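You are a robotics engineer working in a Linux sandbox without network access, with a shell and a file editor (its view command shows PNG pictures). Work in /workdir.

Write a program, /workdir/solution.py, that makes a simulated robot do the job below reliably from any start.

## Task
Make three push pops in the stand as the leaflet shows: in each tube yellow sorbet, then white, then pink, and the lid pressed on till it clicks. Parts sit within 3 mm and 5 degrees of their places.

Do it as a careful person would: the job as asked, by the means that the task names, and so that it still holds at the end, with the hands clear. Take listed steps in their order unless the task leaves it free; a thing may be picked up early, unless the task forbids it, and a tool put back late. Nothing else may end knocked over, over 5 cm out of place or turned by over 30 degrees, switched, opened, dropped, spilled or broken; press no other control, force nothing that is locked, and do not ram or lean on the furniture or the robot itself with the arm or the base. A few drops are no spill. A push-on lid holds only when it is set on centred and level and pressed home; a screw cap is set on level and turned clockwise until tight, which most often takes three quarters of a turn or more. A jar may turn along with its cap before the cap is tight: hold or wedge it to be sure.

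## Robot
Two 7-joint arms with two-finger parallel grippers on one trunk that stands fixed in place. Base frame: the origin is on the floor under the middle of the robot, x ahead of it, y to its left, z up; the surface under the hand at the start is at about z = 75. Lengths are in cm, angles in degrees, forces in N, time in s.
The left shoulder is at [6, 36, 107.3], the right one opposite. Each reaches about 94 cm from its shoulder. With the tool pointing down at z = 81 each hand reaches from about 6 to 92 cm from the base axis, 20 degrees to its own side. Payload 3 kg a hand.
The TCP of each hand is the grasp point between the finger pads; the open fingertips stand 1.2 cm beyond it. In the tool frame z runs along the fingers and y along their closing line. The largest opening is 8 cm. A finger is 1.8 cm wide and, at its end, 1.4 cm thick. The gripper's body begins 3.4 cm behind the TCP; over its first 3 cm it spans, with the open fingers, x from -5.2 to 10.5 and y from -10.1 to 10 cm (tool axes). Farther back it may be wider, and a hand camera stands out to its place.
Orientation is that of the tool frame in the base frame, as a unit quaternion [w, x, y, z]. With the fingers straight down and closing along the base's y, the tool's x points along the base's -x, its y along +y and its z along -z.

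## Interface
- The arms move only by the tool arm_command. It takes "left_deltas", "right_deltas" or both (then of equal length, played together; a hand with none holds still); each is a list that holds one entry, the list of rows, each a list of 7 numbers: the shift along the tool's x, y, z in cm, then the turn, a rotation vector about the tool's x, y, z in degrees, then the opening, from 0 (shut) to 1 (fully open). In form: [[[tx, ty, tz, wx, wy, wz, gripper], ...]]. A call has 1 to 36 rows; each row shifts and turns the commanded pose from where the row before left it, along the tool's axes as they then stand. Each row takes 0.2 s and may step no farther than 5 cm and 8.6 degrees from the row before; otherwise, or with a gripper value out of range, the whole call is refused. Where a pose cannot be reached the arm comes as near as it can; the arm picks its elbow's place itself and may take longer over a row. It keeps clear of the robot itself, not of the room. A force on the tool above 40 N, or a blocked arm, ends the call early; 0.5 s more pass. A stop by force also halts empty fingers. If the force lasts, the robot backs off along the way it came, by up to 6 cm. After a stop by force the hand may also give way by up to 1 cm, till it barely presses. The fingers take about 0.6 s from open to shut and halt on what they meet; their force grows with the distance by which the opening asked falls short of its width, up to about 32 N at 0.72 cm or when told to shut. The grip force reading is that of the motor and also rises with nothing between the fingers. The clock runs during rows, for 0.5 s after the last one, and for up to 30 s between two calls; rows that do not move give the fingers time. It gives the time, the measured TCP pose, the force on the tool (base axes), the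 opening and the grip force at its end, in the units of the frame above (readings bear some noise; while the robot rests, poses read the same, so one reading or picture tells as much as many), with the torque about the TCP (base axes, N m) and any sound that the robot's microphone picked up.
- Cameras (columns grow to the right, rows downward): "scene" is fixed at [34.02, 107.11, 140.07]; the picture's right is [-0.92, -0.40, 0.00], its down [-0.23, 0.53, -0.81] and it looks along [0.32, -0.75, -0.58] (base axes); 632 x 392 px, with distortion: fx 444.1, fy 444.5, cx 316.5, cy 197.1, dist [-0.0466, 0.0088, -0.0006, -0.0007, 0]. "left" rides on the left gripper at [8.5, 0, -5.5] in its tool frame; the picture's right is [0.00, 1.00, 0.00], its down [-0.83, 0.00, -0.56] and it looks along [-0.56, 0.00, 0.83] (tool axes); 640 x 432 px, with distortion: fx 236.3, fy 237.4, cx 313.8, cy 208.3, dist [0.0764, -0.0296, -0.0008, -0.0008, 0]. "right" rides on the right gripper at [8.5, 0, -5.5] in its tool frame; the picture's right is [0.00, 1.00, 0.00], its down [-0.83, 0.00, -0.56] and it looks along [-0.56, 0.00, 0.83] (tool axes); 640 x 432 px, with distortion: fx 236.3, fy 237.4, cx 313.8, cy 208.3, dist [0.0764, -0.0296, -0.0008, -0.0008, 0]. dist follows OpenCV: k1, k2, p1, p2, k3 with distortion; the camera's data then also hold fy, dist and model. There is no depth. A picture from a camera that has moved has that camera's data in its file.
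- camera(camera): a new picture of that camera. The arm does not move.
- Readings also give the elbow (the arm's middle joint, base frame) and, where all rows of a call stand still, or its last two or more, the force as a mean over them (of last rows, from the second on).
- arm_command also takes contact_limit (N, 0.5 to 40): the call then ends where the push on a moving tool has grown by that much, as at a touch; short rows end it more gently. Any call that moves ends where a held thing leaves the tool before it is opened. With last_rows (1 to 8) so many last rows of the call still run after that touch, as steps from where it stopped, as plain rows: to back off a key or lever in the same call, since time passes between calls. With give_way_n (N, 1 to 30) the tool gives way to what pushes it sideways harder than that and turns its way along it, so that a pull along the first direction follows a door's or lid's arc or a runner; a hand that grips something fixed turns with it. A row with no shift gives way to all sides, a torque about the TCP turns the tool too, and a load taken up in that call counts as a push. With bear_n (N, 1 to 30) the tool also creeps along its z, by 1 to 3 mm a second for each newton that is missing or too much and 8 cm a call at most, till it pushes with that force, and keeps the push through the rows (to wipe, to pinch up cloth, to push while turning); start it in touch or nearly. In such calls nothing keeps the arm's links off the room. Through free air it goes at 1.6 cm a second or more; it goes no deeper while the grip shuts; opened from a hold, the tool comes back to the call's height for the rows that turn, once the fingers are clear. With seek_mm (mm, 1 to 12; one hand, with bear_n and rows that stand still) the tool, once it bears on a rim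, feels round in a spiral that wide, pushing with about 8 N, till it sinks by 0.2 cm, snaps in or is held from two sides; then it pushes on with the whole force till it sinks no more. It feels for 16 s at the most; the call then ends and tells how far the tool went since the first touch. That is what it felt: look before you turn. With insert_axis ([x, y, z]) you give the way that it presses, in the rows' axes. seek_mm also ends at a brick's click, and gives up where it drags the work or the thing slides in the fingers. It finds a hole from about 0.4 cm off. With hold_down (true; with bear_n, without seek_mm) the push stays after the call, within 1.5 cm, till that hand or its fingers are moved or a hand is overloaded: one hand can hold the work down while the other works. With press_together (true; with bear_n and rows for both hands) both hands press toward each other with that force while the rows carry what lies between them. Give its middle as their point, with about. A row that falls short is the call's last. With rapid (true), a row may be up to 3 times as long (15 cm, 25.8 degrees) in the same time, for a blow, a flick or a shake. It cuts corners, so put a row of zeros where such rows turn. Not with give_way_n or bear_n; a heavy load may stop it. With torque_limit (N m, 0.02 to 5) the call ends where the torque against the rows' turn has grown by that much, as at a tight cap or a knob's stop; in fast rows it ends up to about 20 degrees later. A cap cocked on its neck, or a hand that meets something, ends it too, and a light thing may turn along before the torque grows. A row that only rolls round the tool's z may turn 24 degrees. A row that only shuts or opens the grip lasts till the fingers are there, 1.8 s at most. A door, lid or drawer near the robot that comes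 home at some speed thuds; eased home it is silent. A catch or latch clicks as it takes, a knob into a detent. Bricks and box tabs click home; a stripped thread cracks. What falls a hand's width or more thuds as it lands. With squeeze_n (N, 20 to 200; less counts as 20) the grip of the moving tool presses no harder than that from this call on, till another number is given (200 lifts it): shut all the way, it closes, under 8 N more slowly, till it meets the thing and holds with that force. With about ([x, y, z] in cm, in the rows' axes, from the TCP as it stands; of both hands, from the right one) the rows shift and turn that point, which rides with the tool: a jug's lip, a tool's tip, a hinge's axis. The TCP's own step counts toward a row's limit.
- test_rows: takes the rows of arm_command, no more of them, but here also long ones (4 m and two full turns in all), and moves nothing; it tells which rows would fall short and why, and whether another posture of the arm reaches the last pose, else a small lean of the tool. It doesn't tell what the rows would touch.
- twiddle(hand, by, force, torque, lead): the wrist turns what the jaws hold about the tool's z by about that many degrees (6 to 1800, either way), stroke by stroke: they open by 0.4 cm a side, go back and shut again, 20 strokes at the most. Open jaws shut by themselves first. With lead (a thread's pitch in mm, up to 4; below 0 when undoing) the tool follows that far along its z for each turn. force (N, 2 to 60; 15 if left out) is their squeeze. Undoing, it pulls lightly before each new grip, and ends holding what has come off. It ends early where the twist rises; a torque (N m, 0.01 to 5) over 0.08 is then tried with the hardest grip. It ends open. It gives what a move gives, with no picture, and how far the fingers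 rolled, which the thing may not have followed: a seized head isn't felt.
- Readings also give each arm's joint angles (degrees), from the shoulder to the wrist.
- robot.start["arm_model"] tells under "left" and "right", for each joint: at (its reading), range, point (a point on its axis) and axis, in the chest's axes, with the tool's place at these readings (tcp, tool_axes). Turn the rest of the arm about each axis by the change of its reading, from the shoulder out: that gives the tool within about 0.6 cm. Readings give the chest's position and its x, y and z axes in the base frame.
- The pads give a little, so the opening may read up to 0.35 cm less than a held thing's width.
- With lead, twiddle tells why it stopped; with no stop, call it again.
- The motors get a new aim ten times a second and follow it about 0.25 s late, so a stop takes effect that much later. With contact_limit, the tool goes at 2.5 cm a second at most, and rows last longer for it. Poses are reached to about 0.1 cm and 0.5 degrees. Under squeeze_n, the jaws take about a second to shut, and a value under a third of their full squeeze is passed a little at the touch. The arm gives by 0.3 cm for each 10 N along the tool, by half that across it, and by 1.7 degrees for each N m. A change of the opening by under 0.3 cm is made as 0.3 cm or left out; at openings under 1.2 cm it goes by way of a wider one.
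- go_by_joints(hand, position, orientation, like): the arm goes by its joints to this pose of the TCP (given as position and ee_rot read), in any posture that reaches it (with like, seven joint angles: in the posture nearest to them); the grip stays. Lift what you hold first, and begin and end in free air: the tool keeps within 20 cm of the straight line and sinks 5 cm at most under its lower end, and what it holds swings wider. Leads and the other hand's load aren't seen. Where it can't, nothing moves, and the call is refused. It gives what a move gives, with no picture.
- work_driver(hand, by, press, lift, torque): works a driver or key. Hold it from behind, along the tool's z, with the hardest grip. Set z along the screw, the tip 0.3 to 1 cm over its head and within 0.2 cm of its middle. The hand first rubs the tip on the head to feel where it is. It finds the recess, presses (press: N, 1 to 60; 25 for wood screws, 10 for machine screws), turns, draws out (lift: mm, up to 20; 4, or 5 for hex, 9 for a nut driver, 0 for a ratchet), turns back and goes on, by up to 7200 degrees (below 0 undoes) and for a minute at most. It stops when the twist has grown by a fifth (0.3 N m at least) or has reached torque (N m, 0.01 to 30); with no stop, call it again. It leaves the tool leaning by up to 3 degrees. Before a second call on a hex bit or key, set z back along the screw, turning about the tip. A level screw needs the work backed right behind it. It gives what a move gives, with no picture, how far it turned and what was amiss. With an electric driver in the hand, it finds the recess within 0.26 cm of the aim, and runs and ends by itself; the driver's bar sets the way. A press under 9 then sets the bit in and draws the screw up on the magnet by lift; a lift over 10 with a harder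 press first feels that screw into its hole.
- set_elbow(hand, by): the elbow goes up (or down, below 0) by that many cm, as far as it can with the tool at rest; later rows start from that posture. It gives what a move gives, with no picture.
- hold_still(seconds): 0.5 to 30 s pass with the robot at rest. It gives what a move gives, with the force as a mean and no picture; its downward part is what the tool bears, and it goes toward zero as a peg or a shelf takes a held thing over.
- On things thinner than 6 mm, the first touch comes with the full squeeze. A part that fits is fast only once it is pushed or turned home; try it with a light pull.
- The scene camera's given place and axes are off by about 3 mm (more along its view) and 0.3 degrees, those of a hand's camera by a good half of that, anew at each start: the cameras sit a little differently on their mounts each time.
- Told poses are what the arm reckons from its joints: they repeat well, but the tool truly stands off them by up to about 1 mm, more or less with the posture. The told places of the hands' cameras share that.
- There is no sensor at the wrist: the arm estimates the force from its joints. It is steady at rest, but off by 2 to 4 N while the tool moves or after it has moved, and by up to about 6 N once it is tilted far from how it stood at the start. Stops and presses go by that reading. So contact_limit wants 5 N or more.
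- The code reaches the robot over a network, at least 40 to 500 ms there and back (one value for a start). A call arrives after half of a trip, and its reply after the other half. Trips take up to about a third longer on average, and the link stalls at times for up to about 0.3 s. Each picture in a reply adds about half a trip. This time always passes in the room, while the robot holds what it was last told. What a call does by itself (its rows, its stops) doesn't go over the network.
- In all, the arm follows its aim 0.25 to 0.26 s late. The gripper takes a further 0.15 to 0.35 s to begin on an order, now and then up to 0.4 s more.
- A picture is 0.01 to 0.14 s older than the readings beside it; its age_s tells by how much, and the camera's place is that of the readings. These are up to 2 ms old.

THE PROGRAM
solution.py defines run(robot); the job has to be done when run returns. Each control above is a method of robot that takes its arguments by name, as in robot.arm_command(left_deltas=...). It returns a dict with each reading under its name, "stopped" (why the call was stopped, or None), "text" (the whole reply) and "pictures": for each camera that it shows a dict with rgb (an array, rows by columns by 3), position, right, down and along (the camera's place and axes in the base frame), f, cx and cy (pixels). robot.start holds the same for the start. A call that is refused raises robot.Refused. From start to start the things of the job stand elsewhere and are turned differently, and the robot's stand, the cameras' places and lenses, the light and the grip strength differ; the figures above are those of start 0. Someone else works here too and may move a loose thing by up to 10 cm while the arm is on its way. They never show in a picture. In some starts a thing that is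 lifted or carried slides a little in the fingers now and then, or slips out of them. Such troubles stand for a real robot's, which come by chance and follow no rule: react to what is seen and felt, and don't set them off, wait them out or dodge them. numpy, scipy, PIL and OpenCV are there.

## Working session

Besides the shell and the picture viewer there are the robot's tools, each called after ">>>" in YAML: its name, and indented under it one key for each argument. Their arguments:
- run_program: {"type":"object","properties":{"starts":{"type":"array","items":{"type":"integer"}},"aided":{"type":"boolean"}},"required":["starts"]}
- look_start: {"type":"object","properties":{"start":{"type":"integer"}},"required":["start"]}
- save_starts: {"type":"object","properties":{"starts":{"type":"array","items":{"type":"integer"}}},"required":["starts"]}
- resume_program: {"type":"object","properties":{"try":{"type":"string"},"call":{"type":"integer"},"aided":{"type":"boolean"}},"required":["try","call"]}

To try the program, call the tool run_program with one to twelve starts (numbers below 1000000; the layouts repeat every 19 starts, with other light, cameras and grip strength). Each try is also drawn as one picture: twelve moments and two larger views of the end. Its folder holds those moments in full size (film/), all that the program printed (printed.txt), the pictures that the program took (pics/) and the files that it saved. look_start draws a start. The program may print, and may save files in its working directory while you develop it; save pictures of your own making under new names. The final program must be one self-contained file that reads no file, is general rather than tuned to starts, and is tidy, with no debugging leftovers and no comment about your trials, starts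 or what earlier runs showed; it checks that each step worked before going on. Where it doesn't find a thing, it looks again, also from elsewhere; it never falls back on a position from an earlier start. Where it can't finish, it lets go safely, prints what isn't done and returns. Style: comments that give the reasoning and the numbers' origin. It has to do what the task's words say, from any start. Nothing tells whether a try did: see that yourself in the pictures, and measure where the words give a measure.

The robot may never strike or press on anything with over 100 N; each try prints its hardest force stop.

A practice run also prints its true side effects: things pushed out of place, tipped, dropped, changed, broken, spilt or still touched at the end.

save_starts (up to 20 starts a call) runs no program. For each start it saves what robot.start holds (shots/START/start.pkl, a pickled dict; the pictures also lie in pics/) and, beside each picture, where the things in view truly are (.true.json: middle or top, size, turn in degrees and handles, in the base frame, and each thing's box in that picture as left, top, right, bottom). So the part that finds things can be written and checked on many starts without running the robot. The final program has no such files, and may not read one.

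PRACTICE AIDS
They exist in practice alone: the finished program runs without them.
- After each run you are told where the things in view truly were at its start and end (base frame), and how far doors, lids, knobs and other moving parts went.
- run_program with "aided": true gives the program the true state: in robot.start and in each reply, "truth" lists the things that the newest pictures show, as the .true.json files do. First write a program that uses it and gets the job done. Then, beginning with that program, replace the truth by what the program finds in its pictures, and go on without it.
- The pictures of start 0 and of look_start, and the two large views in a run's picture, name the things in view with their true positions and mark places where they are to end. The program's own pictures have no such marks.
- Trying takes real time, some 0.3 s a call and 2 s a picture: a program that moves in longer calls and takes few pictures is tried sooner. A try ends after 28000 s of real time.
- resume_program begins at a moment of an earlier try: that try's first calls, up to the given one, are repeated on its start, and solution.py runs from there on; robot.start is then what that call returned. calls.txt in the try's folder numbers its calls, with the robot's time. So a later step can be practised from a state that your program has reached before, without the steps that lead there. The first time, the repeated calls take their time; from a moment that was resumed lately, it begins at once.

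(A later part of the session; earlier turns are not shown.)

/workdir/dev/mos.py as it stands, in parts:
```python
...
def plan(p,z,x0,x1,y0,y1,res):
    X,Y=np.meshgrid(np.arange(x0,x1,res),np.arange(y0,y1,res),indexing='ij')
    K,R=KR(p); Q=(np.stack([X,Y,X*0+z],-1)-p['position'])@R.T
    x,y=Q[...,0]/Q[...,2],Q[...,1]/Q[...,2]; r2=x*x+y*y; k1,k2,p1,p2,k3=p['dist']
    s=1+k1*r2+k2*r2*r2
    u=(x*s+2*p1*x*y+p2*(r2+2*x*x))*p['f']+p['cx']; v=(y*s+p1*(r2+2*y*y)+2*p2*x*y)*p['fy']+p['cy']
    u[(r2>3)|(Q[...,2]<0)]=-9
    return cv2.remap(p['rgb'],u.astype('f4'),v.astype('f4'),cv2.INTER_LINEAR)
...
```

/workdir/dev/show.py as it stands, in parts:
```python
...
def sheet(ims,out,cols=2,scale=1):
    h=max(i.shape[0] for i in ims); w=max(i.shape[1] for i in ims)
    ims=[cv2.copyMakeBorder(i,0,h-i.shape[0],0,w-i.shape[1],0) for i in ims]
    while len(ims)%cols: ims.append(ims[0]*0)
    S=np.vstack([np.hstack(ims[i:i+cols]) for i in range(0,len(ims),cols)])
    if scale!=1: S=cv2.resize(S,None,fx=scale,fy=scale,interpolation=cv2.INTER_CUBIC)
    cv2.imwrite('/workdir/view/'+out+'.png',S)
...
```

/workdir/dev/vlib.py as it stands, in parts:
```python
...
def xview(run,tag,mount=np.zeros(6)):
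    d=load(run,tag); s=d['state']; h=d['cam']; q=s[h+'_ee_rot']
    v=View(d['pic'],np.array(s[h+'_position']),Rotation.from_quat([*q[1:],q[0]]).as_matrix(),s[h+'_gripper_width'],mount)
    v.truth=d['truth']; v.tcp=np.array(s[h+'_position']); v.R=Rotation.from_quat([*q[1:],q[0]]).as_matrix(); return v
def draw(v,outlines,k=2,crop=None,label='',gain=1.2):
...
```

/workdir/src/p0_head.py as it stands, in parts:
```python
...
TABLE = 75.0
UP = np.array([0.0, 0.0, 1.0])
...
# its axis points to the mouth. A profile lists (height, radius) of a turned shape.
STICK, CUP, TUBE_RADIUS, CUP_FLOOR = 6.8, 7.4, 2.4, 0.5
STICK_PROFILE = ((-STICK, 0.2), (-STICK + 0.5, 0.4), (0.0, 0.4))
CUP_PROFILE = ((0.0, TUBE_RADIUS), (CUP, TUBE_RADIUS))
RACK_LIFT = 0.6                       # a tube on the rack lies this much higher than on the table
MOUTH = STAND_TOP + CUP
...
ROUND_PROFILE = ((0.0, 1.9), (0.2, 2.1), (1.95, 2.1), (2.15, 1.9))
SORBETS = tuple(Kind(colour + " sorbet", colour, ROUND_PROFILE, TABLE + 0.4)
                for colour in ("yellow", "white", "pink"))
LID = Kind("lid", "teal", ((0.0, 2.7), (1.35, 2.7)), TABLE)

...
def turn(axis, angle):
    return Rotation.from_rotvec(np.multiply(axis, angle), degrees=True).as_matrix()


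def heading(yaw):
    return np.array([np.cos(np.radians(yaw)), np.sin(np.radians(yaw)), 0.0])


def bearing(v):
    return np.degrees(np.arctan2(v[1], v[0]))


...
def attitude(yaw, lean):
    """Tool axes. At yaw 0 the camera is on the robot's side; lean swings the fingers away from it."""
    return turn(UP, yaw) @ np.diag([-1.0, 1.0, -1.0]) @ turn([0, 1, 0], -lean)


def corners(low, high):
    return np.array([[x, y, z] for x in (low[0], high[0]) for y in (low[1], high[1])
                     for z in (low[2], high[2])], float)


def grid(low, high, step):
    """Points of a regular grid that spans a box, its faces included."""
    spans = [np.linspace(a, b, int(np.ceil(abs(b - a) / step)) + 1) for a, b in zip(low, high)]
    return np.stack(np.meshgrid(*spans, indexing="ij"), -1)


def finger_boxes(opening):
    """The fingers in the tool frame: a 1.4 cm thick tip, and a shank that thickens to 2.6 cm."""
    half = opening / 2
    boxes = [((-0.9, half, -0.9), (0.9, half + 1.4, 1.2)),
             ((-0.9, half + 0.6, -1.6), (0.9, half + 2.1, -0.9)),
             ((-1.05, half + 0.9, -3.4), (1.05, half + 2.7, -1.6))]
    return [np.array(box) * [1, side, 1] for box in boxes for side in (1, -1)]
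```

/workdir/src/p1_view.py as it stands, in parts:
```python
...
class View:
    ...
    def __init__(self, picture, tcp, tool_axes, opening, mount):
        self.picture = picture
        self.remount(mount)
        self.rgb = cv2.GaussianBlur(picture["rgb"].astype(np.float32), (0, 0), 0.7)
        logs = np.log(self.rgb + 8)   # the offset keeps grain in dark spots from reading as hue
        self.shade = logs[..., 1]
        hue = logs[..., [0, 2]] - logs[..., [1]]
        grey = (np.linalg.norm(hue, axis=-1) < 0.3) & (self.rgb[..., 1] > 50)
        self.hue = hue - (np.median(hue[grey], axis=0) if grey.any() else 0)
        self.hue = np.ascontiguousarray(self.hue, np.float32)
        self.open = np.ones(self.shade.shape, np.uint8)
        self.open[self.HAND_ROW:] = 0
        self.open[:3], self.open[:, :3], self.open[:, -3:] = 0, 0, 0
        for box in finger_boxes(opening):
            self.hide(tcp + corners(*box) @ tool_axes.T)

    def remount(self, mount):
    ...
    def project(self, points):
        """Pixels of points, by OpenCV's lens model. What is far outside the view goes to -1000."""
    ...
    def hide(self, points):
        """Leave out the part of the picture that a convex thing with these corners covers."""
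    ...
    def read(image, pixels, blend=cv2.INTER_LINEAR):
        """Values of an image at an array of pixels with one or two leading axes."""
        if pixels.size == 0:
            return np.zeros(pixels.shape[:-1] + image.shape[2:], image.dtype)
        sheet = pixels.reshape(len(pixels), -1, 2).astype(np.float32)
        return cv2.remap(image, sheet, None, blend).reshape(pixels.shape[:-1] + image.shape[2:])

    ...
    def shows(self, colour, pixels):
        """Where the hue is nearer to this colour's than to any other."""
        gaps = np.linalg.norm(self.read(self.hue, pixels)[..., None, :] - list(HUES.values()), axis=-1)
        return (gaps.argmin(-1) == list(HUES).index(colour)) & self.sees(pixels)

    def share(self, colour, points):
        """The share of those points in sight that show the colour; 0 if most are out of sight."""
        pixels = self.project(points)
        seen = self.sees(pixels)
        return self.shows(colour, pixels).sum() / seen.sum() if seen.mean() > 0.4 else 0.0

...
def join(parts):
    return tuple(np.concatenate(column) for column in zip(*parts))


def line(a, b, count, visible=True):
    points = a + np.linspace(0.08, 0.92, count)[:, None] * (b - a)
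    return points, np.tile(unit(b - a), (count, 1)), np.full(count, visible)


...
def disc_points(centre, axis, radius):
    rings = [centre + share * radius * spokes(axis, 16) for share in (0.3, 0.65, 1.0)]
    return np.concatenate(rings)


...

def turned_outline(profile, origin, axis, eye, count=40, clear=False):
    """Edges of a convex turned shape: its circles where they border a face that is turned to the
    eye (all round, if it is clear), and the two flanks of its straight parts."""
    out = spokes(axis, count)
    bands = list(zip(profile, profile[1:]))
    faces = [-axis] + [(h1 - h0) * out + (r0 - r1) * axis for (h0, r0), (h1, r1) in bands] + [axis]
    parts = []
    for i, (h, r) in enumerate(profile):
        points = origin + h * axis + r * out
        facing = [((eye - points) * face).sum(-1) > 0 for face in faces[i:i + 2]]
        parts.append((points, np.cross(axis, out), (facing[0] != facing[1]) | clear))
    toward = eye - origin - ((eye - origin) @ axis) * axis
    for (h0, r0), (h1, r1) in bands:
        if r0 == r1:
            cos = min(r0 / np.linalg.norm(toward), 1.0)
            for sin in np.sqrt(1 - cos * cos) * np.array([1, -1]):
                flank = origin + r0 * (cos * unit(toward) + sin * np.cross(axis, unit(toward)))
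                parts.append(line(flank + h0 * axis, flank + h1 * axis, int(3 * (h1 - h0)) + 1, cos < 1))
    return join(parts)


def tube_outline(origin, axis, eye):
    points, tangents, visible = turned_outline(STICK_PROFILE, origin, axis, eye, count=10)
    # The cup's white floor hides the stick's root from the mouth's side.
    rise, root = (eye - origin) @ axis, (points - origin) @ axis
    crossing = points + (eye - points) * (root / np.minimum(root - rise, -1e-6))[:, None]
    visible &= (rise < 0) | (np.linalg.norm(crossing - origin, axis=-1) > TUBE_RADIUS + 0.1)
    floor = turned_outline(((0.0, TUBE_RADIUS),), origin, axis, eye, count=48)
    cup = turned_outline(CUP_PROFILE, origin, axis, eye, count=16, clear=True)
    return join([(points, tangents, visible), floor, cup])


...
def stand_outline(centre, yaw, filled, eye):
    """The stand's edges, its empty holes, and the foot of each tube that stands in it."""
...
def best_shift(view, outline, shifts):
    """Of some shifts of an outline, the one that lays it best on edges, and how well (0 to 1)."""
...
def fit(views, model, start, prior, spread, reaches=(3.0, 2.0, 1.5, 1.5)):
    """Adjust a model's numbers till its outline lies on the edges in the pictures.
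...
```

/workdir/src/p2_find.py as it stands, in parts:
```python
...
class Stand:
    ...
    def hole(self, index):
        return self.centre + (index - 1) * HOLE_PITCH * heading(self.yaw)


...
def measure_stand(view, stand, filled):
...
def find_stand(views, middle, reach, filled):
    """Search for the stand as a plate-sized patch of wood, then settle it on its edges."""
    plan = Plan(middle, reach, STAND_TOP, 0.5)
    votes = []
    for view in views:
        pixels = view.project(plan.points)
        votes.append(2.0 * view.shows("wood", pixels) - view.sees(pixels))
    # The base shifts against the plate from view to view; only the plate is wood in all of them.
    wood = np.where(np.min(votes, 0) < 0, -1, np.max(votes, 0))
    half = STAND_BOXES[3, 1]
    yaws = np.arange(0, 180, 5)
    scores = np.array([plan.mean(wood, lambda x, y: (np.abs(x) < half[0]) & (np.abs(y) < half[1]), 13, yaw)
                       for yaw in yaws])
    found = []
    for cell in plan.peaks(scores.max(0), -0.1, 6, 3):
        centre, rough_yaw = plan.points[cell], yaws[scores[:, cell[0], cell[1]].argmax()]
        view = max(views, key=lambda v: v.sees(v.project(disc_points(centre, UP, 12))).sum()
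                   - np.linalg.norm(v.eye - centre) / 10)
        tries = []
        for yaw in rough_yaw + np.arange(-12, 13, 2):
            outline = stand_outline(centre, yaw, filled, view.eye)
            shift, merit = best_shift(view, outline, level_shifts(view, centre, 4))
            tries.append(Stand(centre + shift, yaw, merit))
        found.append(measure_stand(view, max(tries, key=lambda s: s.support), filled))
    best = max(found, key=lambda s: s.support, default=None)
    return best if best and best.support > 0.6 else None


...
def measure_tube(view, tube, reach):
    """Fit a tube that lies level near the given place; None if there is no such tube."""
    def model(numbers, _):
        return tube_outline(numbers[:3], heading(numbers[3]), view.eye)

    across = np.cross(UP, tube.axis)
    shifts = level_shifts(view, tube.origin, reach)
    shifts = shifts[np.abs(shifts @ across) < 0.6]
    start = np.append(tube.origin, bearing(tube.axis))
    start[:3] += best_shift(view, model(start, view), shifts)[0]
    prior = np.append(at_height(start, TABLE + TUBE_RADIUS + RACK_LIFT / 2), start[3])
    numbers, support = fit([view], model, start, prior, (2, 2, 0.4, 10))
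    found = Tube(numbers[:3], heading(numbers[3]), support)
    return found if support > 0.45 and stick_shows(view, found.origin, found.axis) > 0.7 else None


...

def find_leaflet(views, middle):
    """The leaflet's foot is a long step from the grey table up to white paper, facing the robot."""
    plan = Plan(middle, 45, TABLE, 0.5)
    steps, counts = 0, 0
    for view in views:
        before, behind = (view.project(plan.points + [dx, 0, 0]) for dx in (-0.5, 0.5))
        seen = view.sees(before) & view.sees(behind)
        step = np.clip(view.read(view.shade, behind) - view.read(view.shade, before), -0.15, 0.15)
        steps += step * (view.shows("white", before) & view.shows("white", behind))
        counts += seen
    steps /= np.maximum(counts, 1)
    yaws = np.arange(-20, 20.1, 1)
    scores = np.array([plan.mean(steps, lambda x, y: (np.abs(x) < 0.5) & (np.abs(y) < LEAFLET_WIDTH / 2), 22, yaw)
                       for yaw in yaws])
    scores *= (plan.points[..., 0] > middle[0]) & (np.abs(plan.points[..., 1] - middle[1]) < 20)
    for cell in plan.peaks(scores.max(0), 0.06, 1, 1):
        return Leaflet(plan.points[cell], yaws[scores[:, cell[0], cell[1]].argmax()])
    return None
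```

```bash
cd /workdir/src; python3 - <<'E'
s=open('p0_head.py').read()
s=s.replace("""STICK, CUP, TUBE_RADIUS, CUP_FLOOR = 6.8, 7.4, 2.4, 0.5
STICK_PROFILE = ((-STICK, 0.2), (-STICK + 0.5, 0.4), (0.0, 0.4))
CUP_PROFILE = ((0.0, TUBE_RADIUS), (CUP, TUBE_RADIUS))
""","""STICK, STICK_RADIUS, CUP, TUBE_RADIUS = 6.8, 0.4, 7.4, 2.36
PISTON_TOP, PISTON_RADIUS = 0.5, 2.19  # the white disc in the cup that the sorbet rests on
STICK_PROFILE = ((-STICK, 0.13), (-STICK + 0.5, STICK_RADIUS), (0.0, STICK_RADIUS))
CUP_PROFILE = ((0.0, TUBE_RADIUS), (CUP, TUBE_RADIUS))
""")
s=s.replace('((0.0, 2.7), (1.35, 2.7)), TABLE)','((0.0, 2.65), (1.2, 2.65), (1.3, 2.55)), TABLE)')
s=s.replace('''    return turn(UP, yaw) @ np.diag([-1.0, 1.0, -1.0]) @ turn([0, 1, 0], -lean)
''','''    ahead, (cos, sin, _) = heading(yaw), heading(lean)
    return np.array([-cos * ahead - sin * UP, heading(yaw + 90), sin * ahead - cos * UP]).T
''')
a=s.index('def finger_boxes')
s=s[:a]+'''def box_distance(points, origin, axes, low, high):
    """Signed distance of points from a box that is given in a frame of its own."""
    local = (points - origin) @ axes
    return beyond(np.maximum(np.subtract(low, local), np.subtract(local, high)))


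def cylinder_distance(points, origin, axis, radius, length):
    along = (points - origin) @ axis
    across = np.linalg.norm(points - origin - along[..., None] * axis, axis=-1)
    return beyond(np.stack([across - radius, np.maximum(-along, along - length)], -1))


def beyond(excess):
    return np.linalg.norm(np.maximum(excess, 0), axis=-1) + np.minimum(excess.max(-1), 0)


# ---------------------------------------------------------------------------------------------
# The hand, in the tool frame
# ---------------------------------------------------------------------------------------------
MAX_OPENING, FINGERTIP, FINGER_HALF_WIDTH = 8.0, 1.2, 0.9
# Sections of a finger: z, and its inner and outer face beyond half the opening.
FINGER = ((FINGERTIP, 0.0, 1.4), (-0.6, 0.0, 1.4), (-0.9, 0.5, 1.65), (-2.3, 0.9, 2.6), (-3.4, 1.0, 2.8))
HAND_BOXES = (((-2.6, -10.2, -11.0), (2.6, 10.2, -3.4)),      # body
              ((-5.7, -1.8, -8.3), (-2.6, 1.8, -4.3)),        # the box on its back
              ((2.6, -1.5, -8.5), (8.8, 1.5, -4.5)),          # camera and bracket
              ((8.8, -1.5, -8.5), (10.6, 1.5, -6.0)),
              ((-4.5, -9.5, -14.0), (4.5, 9.5, -11.0)),       # flange with its knob
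              ((-6.0, -6.0, -28.0), (6.0, 6.0, -14.0)))       # wrist
HAND_POINTS = np.concatenate([grid(low, high, 2.0).reshape(-1, 3) for low, high in HAND_BOXES])


def finger_pieces(opening):
    """Corners of the convex pieces that make up the two fingers."""
    return [np.array([[x, side * (opening / 2 + y), z] for z, *faces in pair for y in faces
                      for x in (-FINGER_HALF_WIDTH, 0.0, FINGER_HALF_WIDTH)])
            for pair in zip(FINGER, FINGER[1:]) for side in (1, -1)]


def fingertip_drop(lean):
    """How far the lowest corner of a fingertip hangs below the TCP."""
    cos, sin, _ = heading(abs(lean))
    return FINGERTIP * cos + FINGER_HALF_WIDTH * sin


'''
open('p0_head.py','w').write(s)

s=open('p1_view.py').read()
s=s.replace("""        self.picture = picture
""","""        self.picture, self.tcp, self.tool_axes = picture, tcp, tool_axes
""")
s=s.replace("""        for box in finger_boxes(opening):
            self.hide(tcp + corners(*box) @ tool_axes.T)
""","""        for piece in finger_pieces(opening):
            self.hide(tcp + piece @ tool_axes.T)
""")
s=s.replace("""    floor = turned_outline(((0.0, TUBE_RADIUS),), origin, axis, eye, count=48)
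    cup = turned_outline(CUP_PROFILE, origin, axis, eye, count=16, clear=True)
    return join([(points, tangents, visible), floor, cup])
""","""    mouth = turned_outline(CUP_PROFILE[1:], origin, axis, eye, count=32)
    # Seen through the wall, the cup's floor and flanks show several edges close together, so from
    # the mouth's side the piston's clean rim stands in for them.
    piston = turned_outline(((PISTON_TOP, PISTON_RADIUS),), origin, axis, eye)
    floor = turned_outline(CUP_PROFILE[:1], origin, axis, eye)
    cup = turned_outline(CUP_PROFILE, origin, axis, eye, count=1)
    return join([(points, tangents, visible), mouth, only(rise > 0, piston),
                 only(rise <= 0, floor), only(rise <= 0, cup)])
""")
s=s.replace("""def line(a, b""","""def only(condition, outline):
    return outline[0], outline[1], outline[2] & condition


def line(a, b""")
s=s.replace("count=40, clear=False","count=40").replace("(facing[0] != facing[1]) | clear))","facing[0] != facing[1]))")
s=s.replace('''    """Edges of a convex turned shape: its circles where they border a face that is turned to the
    eye (all round, if it is clear), and the two flanks of its straight parts."""''','''    """The silhouette of a convex turned shape: its circles where they part a face that is turned to
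    the eye from one that is not, and the two flanks of its straight parts."""''')
open('p1_view.py','w').write(s)

s=open('p2_find.py').read()
s=s.replace("""    start = np.append(tube.origin, bearing(tube.axis))
    start[:3] += best_shift(view, model(start, view), shifts)[0]
""","""    tries = []
    for yaw in bearing(tube.axis) + np.arange(-6, 6.1, 1.5):
        origin = tube.origin + (heading(yaw) - tube.axis) * STICK / 2  # turned about the stick's middle
        shift, merit = best_shift(view, tube_outline(origin, heading(yaw), view.eye), shifts)
        tries.append((merit, np.append(origin + shift, yaw)))
    start = max(tries, key=lambda t: t[0])[1]
""")
s=s.replace("""    shifts = shifts[np.abs(shifts @ across) < 0.6]
""","""    shifts = shifts[np.abs(shifts @ across) < 0.7]
""")
s=s.replace("""def find_leaflet(""",'''def measure_held(view, outline, origin, axis, play):
    """Fit a thing in the fingers, starting from where it is expected. Between flat pads it can only
    slide along them and swing about their closing line. Returns origin, axis and support.

    outline(origin, axis, eye) gives its edges; play is its spread in the four numbers: shifts along
    the tool's x, y and z, and the swing.
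    """
    def pose(numbers):
        swing = turn(view.tool_axes[:, 1], numbers[3])
        return view.tcp + swing @ (origin - view.tcp) + view.tool_axes @ numbers[:3], swing @ axis

    def model(numbers, _):
        return outline(*pose(numbers), view.eye)

    numbers, support = fit([view], model, np.zeros(4), np.zeros(4), play)
    shifts = grid((-1.8, 0, -1.8), (1.8, 0, 1.8), 0.09).reshape(-1, 3) @ view.tool_axes.T
    tries = []
    for swing in np.arange(-30, 31, 3):
        shift, merit = best_shift(view, model(np.array([0, numbers[1], 0, swing]), view), shifts)
        tries.append((merit, np.append(shift @ view.tool_axes + [0, numbers[1], 0], swing)))
    start = max(tries, key=lambda t: t[0])[1]
    slid, slid_support = fit([view], model, start, start, (0.3, play[1], 0.3, 4))
    if slid_support > support + 0.1:  # a slide has to explain the picture clearly better
        numbers, support = slid, slid_support
    return (*pose(numbers), support)


def find_leaflet(''')
s+='''def bare_table(views, plan):
    """For each point of a plan, the radius of plain table round it: grey and without edges in
    at least one view, which sees past whatever hides it in the others."""
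    bare = np.zeros(plan.points.shape[:2], bool)
    for view in views:
        pixels = view.project(plan.points)
        shade = ndimage.gaussian_filter(view.read(view.shade, pixels), 0.7)
        slope = np.hypot(*np.gradient(shade, plan.step))
        bare |= ndimage.binary_erosion(view.shows("white", pixels) & (slope < 0.06))
    return ndimage.distance_transform_edt(np.pad(bare, 1))[1:-1, 1:-1] * plan.step


'''
open('p2_find.py','w').write(s)
E
cd ../dev; python3 g4.py | cut -c1-230 | sed 's/.*| lid/| lid/'; cat > g8.py <<'E'
from g5 import *
ims=[]
def held(run,tag,outline,o,a,play):
    v=xview(run,tag,M0); t0=time.time()
    O,A,s=measure_held(v,outline,v.tcp+v.R@o,v.R@a,play)
    print(tag,'o',(O-v.tcp)@v.R-o,'tilt %.1f'%np.degrees(np.arcsin(np.cross(a,A@v.R)[1])),'s %.2f %.1fs'%(s,time.time()-t0)); ims.append(draw(v,[outline(O,A,v.eye)],1,(260,400),tag))
R=attitude(0,-48); o=np.array([46.2-51.9,0,0])@R; a=np.array([1.,0,0])@R
for t in ('t5','t6','t7','t8','t9','t10'): held('004_start0',t,tube_outline,o,a,(.3,.1,.3,1))
held('004_start0','t12',tube_outline,o,a,(.3,.1,.3,1))
ro=lambda o,a,e:turned_outline(ROUND_PROFILE,o,a,e,60)
for t in ('r1_1','r1_2','r1_3','r1_4','r2_2','r2_3','r2_4','r1_7'): held('004_start0',t,ro,np.array([0,0,2.15]),np.array([0,0,-1.]),(.2,.1,.1,1))
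lo=lambda o,a,e:turned_outline(LID.profile,o,a,e,60)
for t in ('l1','l2','l3'): held('007_start0',t,lo,np.array([0,0,1.5]),np.array([0,0,-1.]),(.2,.1,.1,1))
for i in range(3):
    v=xview('004_start0','r%d_7'%i,M0); S=measure_stand(v,Stand(np.array([58.9,37,82.8]),53),[1,0,0]); print('stand',S.centre,S.yaw,S.support)
    o=S.hole(0)+UP*(.5+2.15*i); k=SORBETS[i]
    n,sup=fit([v],lambda n,_:turned_outline(k.profile,n,UP,v.eye,60),o,o,(.1,.1,.3)); f=disc_points(n+2.15*UP,UP,1.6)
    print(n-o,sup,v.share(k.colour,f),np.median(v.read(v.hue,v.project(f)),0))
    ims.append(draw(v,[stand_outline(S.centre,S.yaw,[1,0,0],v.eye),turned_outline(k.profile,n,UP,v.eye,60)],1.5,(260,400),'in%d'%i))
sheet(ims,'a',cols=7)
E
python3 g8.py
```

```text
| lid 3/6 e0.10 s0.86 | tube 3/6 e0.17 s0.73
| lid 3/6 e0.11 s0.78 | tube 3/6 e0.30 s0.68
| lid 3/5 e0.33 s0.77 | tube 3/6 e0.47 s0.59
| lid 3/6 e0.32 s0.84 | tube 3/5 e0.29 s0.62
| lid 3/7 e0.22 s0.84 | tube 3/6 e0.24 s0.64
| lid 3/4 e0.31 s0.79 | tube 3/5 e0.60 s0.75 FALSE(77,-
| lid 3/5 e0.23 s0.80 | tube 3/5 e0.27 s0.61
| lid 3/5 e0.07 s0.87 | tube 3/6 e0.32 s0.58
   MISS r2b 9.4320358353857
| lid 3/5 e0.13 s0.83 | tube 3/6 e0.39 s0.61
   MISS r2b 5.619688603472615
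| lid 3/5 e0.19 s0.81 | tube 3/6 e0.29 s0.68
r0a 10 mean [ 0.03 -0.05 -0.04  0.87] sd [0.05 0.09 0.03 0.03] max [0.1  0.24 0.08 0.91] minsup 0.82
r0b 10 mean [ 0.02 -0.05  0.    0.8 ] sd [0.06 0.1  0.02 0.04] max [0.1  0.26 0.05 0.86] minsup 0.72
r1a 10 mean [ 0.02 -0.03 -0.06  0.92] sd [0.09 0.08 0.04 0.03] max [0.17 0.17 0.13 0.97] minsup 0.87
r1b 10 mean [-0.01 -0.02  0.02  0.83] sd [0.09 0.1  0.03 0.05] max [0.2  0.23 0.07 0.93] minsup 0.75
r2a 10 mean [-0.01 -0.02  0.03  0.84] sd [0.07 0.1  0.05 0.04] max [0.13 0.26 0.11 0.91] minsup 0.77
r2b 8 mean [-0.   -0.03  0.02  0.82] sd [0.05 0.1  0.05 0.03] max [0.09 0.24 0.11 0.87] minsup 0.77
l0 10 mean [-0.05 -0.02  0.06  0.83] sd [0.07 0.11 0.04 0.05] max [0.17 0.21 0.1  0.9 ] minsup 0.71
t0a 10 mean [-0.04  0.   -0.06  0.35  0.72] sd [0.1  0.11 0.04 0.26 0.04] max [0.21 0.18 0.17 0.78 0.77] minsup 0.63
t0b 10 mean [ 0.01  0.   -0.14  0.4   0.64] sd [0.08 0.11 0.11 0.42 0.05] max [0.16 0.24 0.25 1.07 0.7 ] minsup 0.54
t1a 10 mean [-0.02 -0.   -0.06  0.29  0.71] sd [0.06 0.11 0.04 0.26 0.04] max [0.12 0.21 0.11 0.74 0.77] minsup 0.60
t5 o [-0.027 -0.105  0.03 ] tilt -0.9 s 0.82 0.4s
t6 o [ 0.016 -0.097  0.026] tilt -0.6 s 0.60 0.4s
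t7 o [ 0.079 -0.064  0.003] tilt -1.0 s 0.69 0.4s
t8 o [-0.005 -0.019  0.051] tilt -1.3 s 0.74 0.4s
t9 o [ 0.012 -0.073  0.025] tilt -1.1 s 0.68 0.4s
t10 o [ 0.023 -0.057  0.017] tilt -0.8 s 0.52 0.4s
t12 o [-1.617  0.027 -1.113] tilt -7.4 s 0.40 0.4s
r1_1 o [-0.13  -0.085 -0.035] tilt -0.0 s 0.78 0.2s
r1_2 o [-0.113 -0.051 -0.133] tilt -0.2 s 0.91 0.2s
r1_3 o [-0.121 -0.077 -0.04 ] tilt 0.2 s 0.89 0.2s
r1_4 o [-0.117 -0.083 -0.005] tilt 0.1 s 0.79 0.2s
r2_2 o [-0.139 -0.061  0.017] tilt -1.0 s 0.86 0.2s
r2_3 o [-0.168 -0.087  0.039] tilt -1.0 s 0.82 0.2s
r2_4 o [-0.282 -0.05   0.157] tilt -3.1 s 0.84 0.2s
r1_7 o [ 0.098 -0.007  0.033] tilt 0.1 s 0.23 0.2s
l1 o [ 0.108 -0.051 -0.223] tilt -0.5 s 0.82 0.2s
l2 o [ 0.084 -0.05  -0.205] tilt -0.5 s 0.95 0.2s
l3 o [ 0.072 -0.076 -0.215] tilt -0.4 s 0.92 0.2s
stand [58.943 36.898 82.8  ] 52.73636929241751 0.8374745403049169
[-0.117 -0.036  0.048] 0.5374392745318279 0.4375 [ 0.134 -0.456]
stand [58.933 36.892 82.8  ] 52.763920126988054 0.8368666406837263
[-0.057  0.028 -0.059] 0.9476919723217188 1.0 [ 0.035 -0.055]
stand [58.964 36.871 82.8  ] 52.80260350055975 0.836216962226506
[-0.001 -0.052 -0.064] 0.8048406465335418 1.0 [0.92  0.318]
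```

View /workdir/view/a.png

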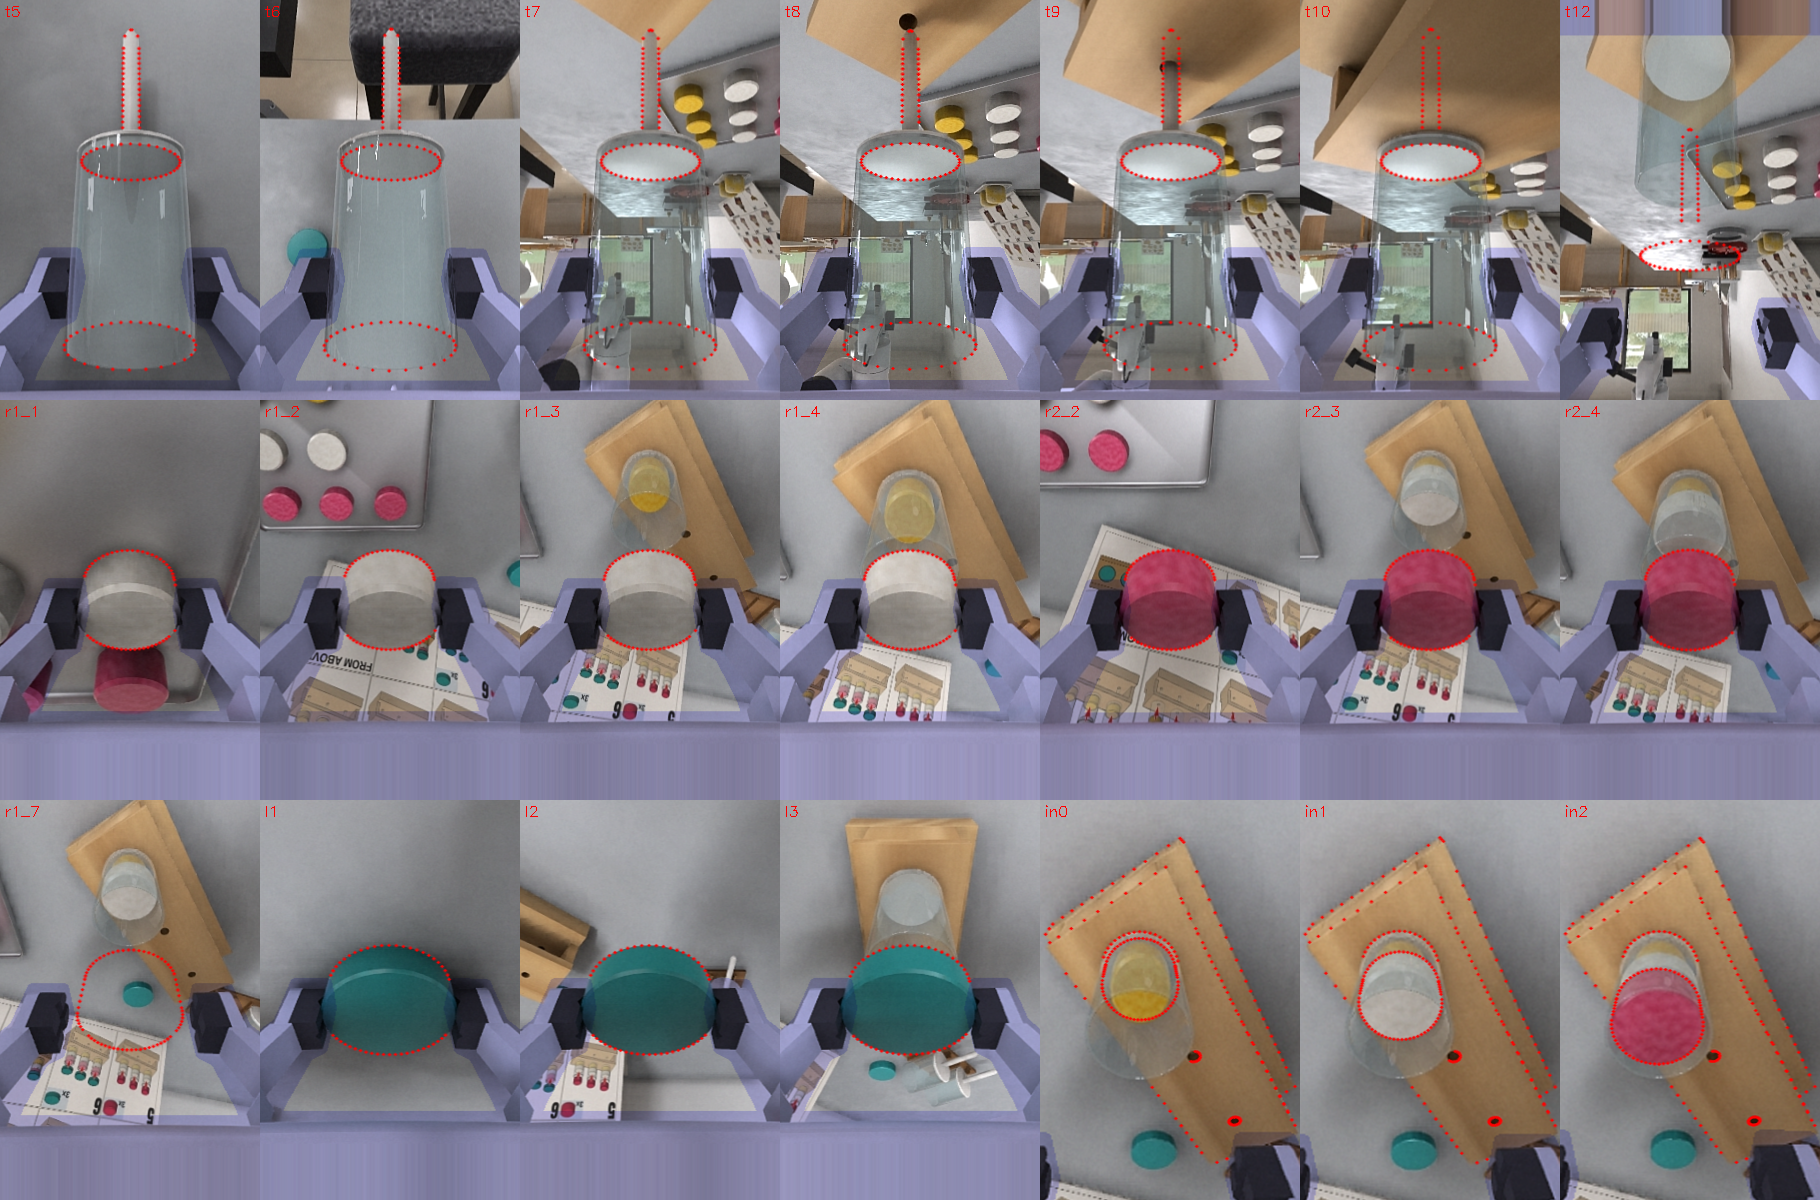

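```bash
cd /workdir && ls && wc -l src/*.py && cat src/p0_head.py
```

```text
dev
pics
runs
shots
solution.py
src
start0
truth.py
view
  159 src/p0_head.py
  266 src/p1_view.py
  255 src/p2_find.py
  680 total
"""Make three push pops: tubes into the stand, then yellow, white and pink sorbet, then the lids.

Lengths are in cm, angles in degrees, forces in N. The sizes of the parts and of the hand were
measured from close-up pictures. Where things lie comes only from the hand cameras, at run time.
"""
from dataclasses import dataclass

import cv2
import numpy as np
from scipy import ndimage
from scipy.spatial.transform import Rotation

# ---------------------------------------------------------------------------------------------
# The parts
# ---------------------------------------------------------------------------------------------
TABLE = 75.0
UP = np.array([0.0, 0.0, 1.0])

# The stand as boxes (low and high corner) about the middle of its top face: base, end walls, plate.
STAND_TOP = TABLE + 7.8
STAND_BOXES = np.array([[[-11.5, -5.5, -7.8], [11.5, 5.5, -4.8]],
                        [[-11.3, -3.0, -4.8], [-10.1, 3.0, -1.0]],
                        [[10.1, -3.0, -4.8], [11.3, 3.0, -1.0]],
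                        [[-11.5, -4.0, -1.0], [11.5, 4.0, 0.0]]])
HOLE_PITCH, HOLE_RADIUS = 7.5, 0.46

# A tube is a white stick under a clear cup. Its origin is the middle of the cup's underside, and
# its axis points to the mouth. A profile lists (height, radius) of a turned shape.
STICK, STICK_RADIUS, CUP, TUBE_RADIUS = 6.8, 0.4, 7.4, 2.36
PISTON_TOP, PISTON_RADIUS = 0.5, 2.19  # the white disc in the cup that the sorbet rests on
STICK_PROFILE = ((-STICK, 0.13), (-STICK + 0.5, STICK_RADIUS), (0.0, STICK_RADIUS))
CUP_PROFILE = ((0.0, TUBE_RADIUS), (CUP, TUBE_RADIUS))
RACK_LIFT = 0.6                       # a tube on the rack lies this much higher than on the table
MOUTH = STAND_TOP + CUP

LEAFLET_WIDTH, LEAFLET_HEIGHT, LEAFLET_LEAN = 42.0, 30.0, 30.0


@dataclass(frozen=True)
class Kind:
    """A kind of disc: a sorbet round or a lid. Its origin is the middle of its underside."""
    name: str
    colour: str
    profile: tuple
    rests_at: float                   # height of the underside where it lies at the start

    @property
    def height(self):
        return self.profile[-1][0]

    @property
    def radius(self):
        return max(radius for _, radius in self.profile)


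ROUND_PROFILE = ((0.0, 1.9), (0.2, 2.1), (1.95, 2.1), (2.15, 1.9))
SORBETS = tuple(Kind(colour + " sorbet", colour, ROUND_PROFILE, TABLE + 0.4)
                for colour in ("yellow", "white", "pink"))
LID = Kind("lid", "teal", ((0.0, 2.65), (1.2, 2.65), (1.3, 2.55)), TABLE)

# Hues as (log red/green, log blue/green) once the grey table is balanced to zero. Such ratios
# hardly change between light and shade. "white" takes in all greys; brightness tells them apart.
HUES = {"white": (0.02, -0.03), "wood": (0.23, -0.34), "yellow": (0.2, -0.9),
        "pink": (0.8, 0.28), "teal": (-0.75, 0.0)}


# ---------------------------------------------------------------------------------------------
# Geometry
# ---------------------------------------------------------------------------------------------
def unit(v):
    return v / np.maximum(np.linalg.norm(v, axis=-1, keepdims=True), 1e-9)


def turn(axis, angle):
    return Rotation.from_rotvec(np.multiply(axis, angle), degrees=True).as_matrix()


def heading(yaw):
    return np.array([np.cos(np.radians(yaw)), np.sin(np.radians(yaw)), 0.0])


def bearing(v):
    return np.degrees(np.arctan2(v[1], v[0]))


def wrap(angle):
    return (angle + 180.0) % 360.0 - 180.0


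def at_height(point, z):
    return np.array([point[0], point[1], z])


def apart(a, b):
    """Distance between two points as seen from above."""
    return float(np.hypot(a[0] - b[0], a[1] - b[1]))


def attitude(yaw, lean):
    """Tool axes. At yaw 0 the camera is on the robot's side; lean swings the fingers away from it."""
    ahead, (cos, sin, _) = heading(yaw), heading(lean)
    return np.array([-cos * ahead - sin * UP, heading(yaw + 90), sin * ahead - cos * UP]).T


def corners(low, high):
    return np.array([[x, y, z] for x in (low[0], high[0]) for y in (low[1], high[1])
                     for z in (low[2], high[2])], float)


def grid(low, high, step):
    """Points of a regular grid that spans a box, its faces included."""
    spans = [np.linspace(a, b, int(np.ceil(abs(b - a) / step)) + 1) for a, b in zip(low, high)]
    return np.stack(np.meshgrid(*spans, indexing="ij"), -1)


def box_distance(points, origin, axes, low, high):
    """Signed distance of points from a box that is given in a frame of its own."""
    local = (points - origin) @ axes
    return beyond(np.maximum(np.subtract(low, local), np.subtract(local, high)))


def cylinder_distance(points, origin, axis, radius, length):
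    along = (points - origin) @ axis
    across = np.linalg.norm(points - origin - along[..., None] * axis, axis=-1)
    return beyond(np.stack([across - radius, np.maximum(-along, along - length)], -1))


def beyond(excess):
    return np.linalg.norm(np.maximum(excess, 0), axis=-1) + np.minimum(excess.max(-1), 0)


# ---------------------------------------------------------------------------------------------
# The hand, in the tool frame
# ---------------------------------------------------------------------------------------------
MAX_OPENING, FINGERTIP, FINGER_HALF_WIDTH = 8.0, 1.2, 0.9
# Sections of a finger: z, and its inner and outer face beyond half the opening.
FINGER = ((FINGERTIP, 0.0, 1.4), (-0.6, 0.0, 1.4), (-0.9, 0.5, 1.65), (-2.3, 0.9, 2.6), (-3.4, 1.0, 2.8))
HAND_BOXES = (((-2.6, -10.2, -11.0), (2.6, 10.2, -3.4)),      # body
              ((-5.7, -1.8, -8.3), (-2.6, 1.8, -4.3)),        # the box on its back
              ((2.6, -1.5, -8.5), (8.8, 1.5, -4.5)),          # camera and bracket
              ((8.8, -1.5, -8.5), (10.6, 1.5, -6.0)),
              ((-4.5, -9.5, -14.0), (4.5, 9.5, -11.0)),       # flange with its knob
              ((-6.0, -6.0, -28.0), (6.0, 6.0, -14.0)))       # wrist
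HAND_POINTS = np.concatenate([grid(low, high, 2.0).reshape(-1, 3) for low, high in HAND_BOXES])


def finger_pieces(opening):
    """Corners of the convex pieces that make up the two fingers."""
    return [np.array([[x, side * (opening / 2 + y), z] for z, *faces in pair for y in faces
                      for x in (-FINGER_HALF_WIDTH, 0.0, FINGER_HALF_WIDTH)])
            for pair in zip(FINGER, FINGER[1:]) for side in (1, -1)]


def fingertip_drop(lean):
    """How far the lowest corner of a fingertip hangs below the TCP."""
    cos, sin, _ = heading(abs(lean))
    return FINGERTIP * cos + FINGER_HALF_WIDTH * sin
```

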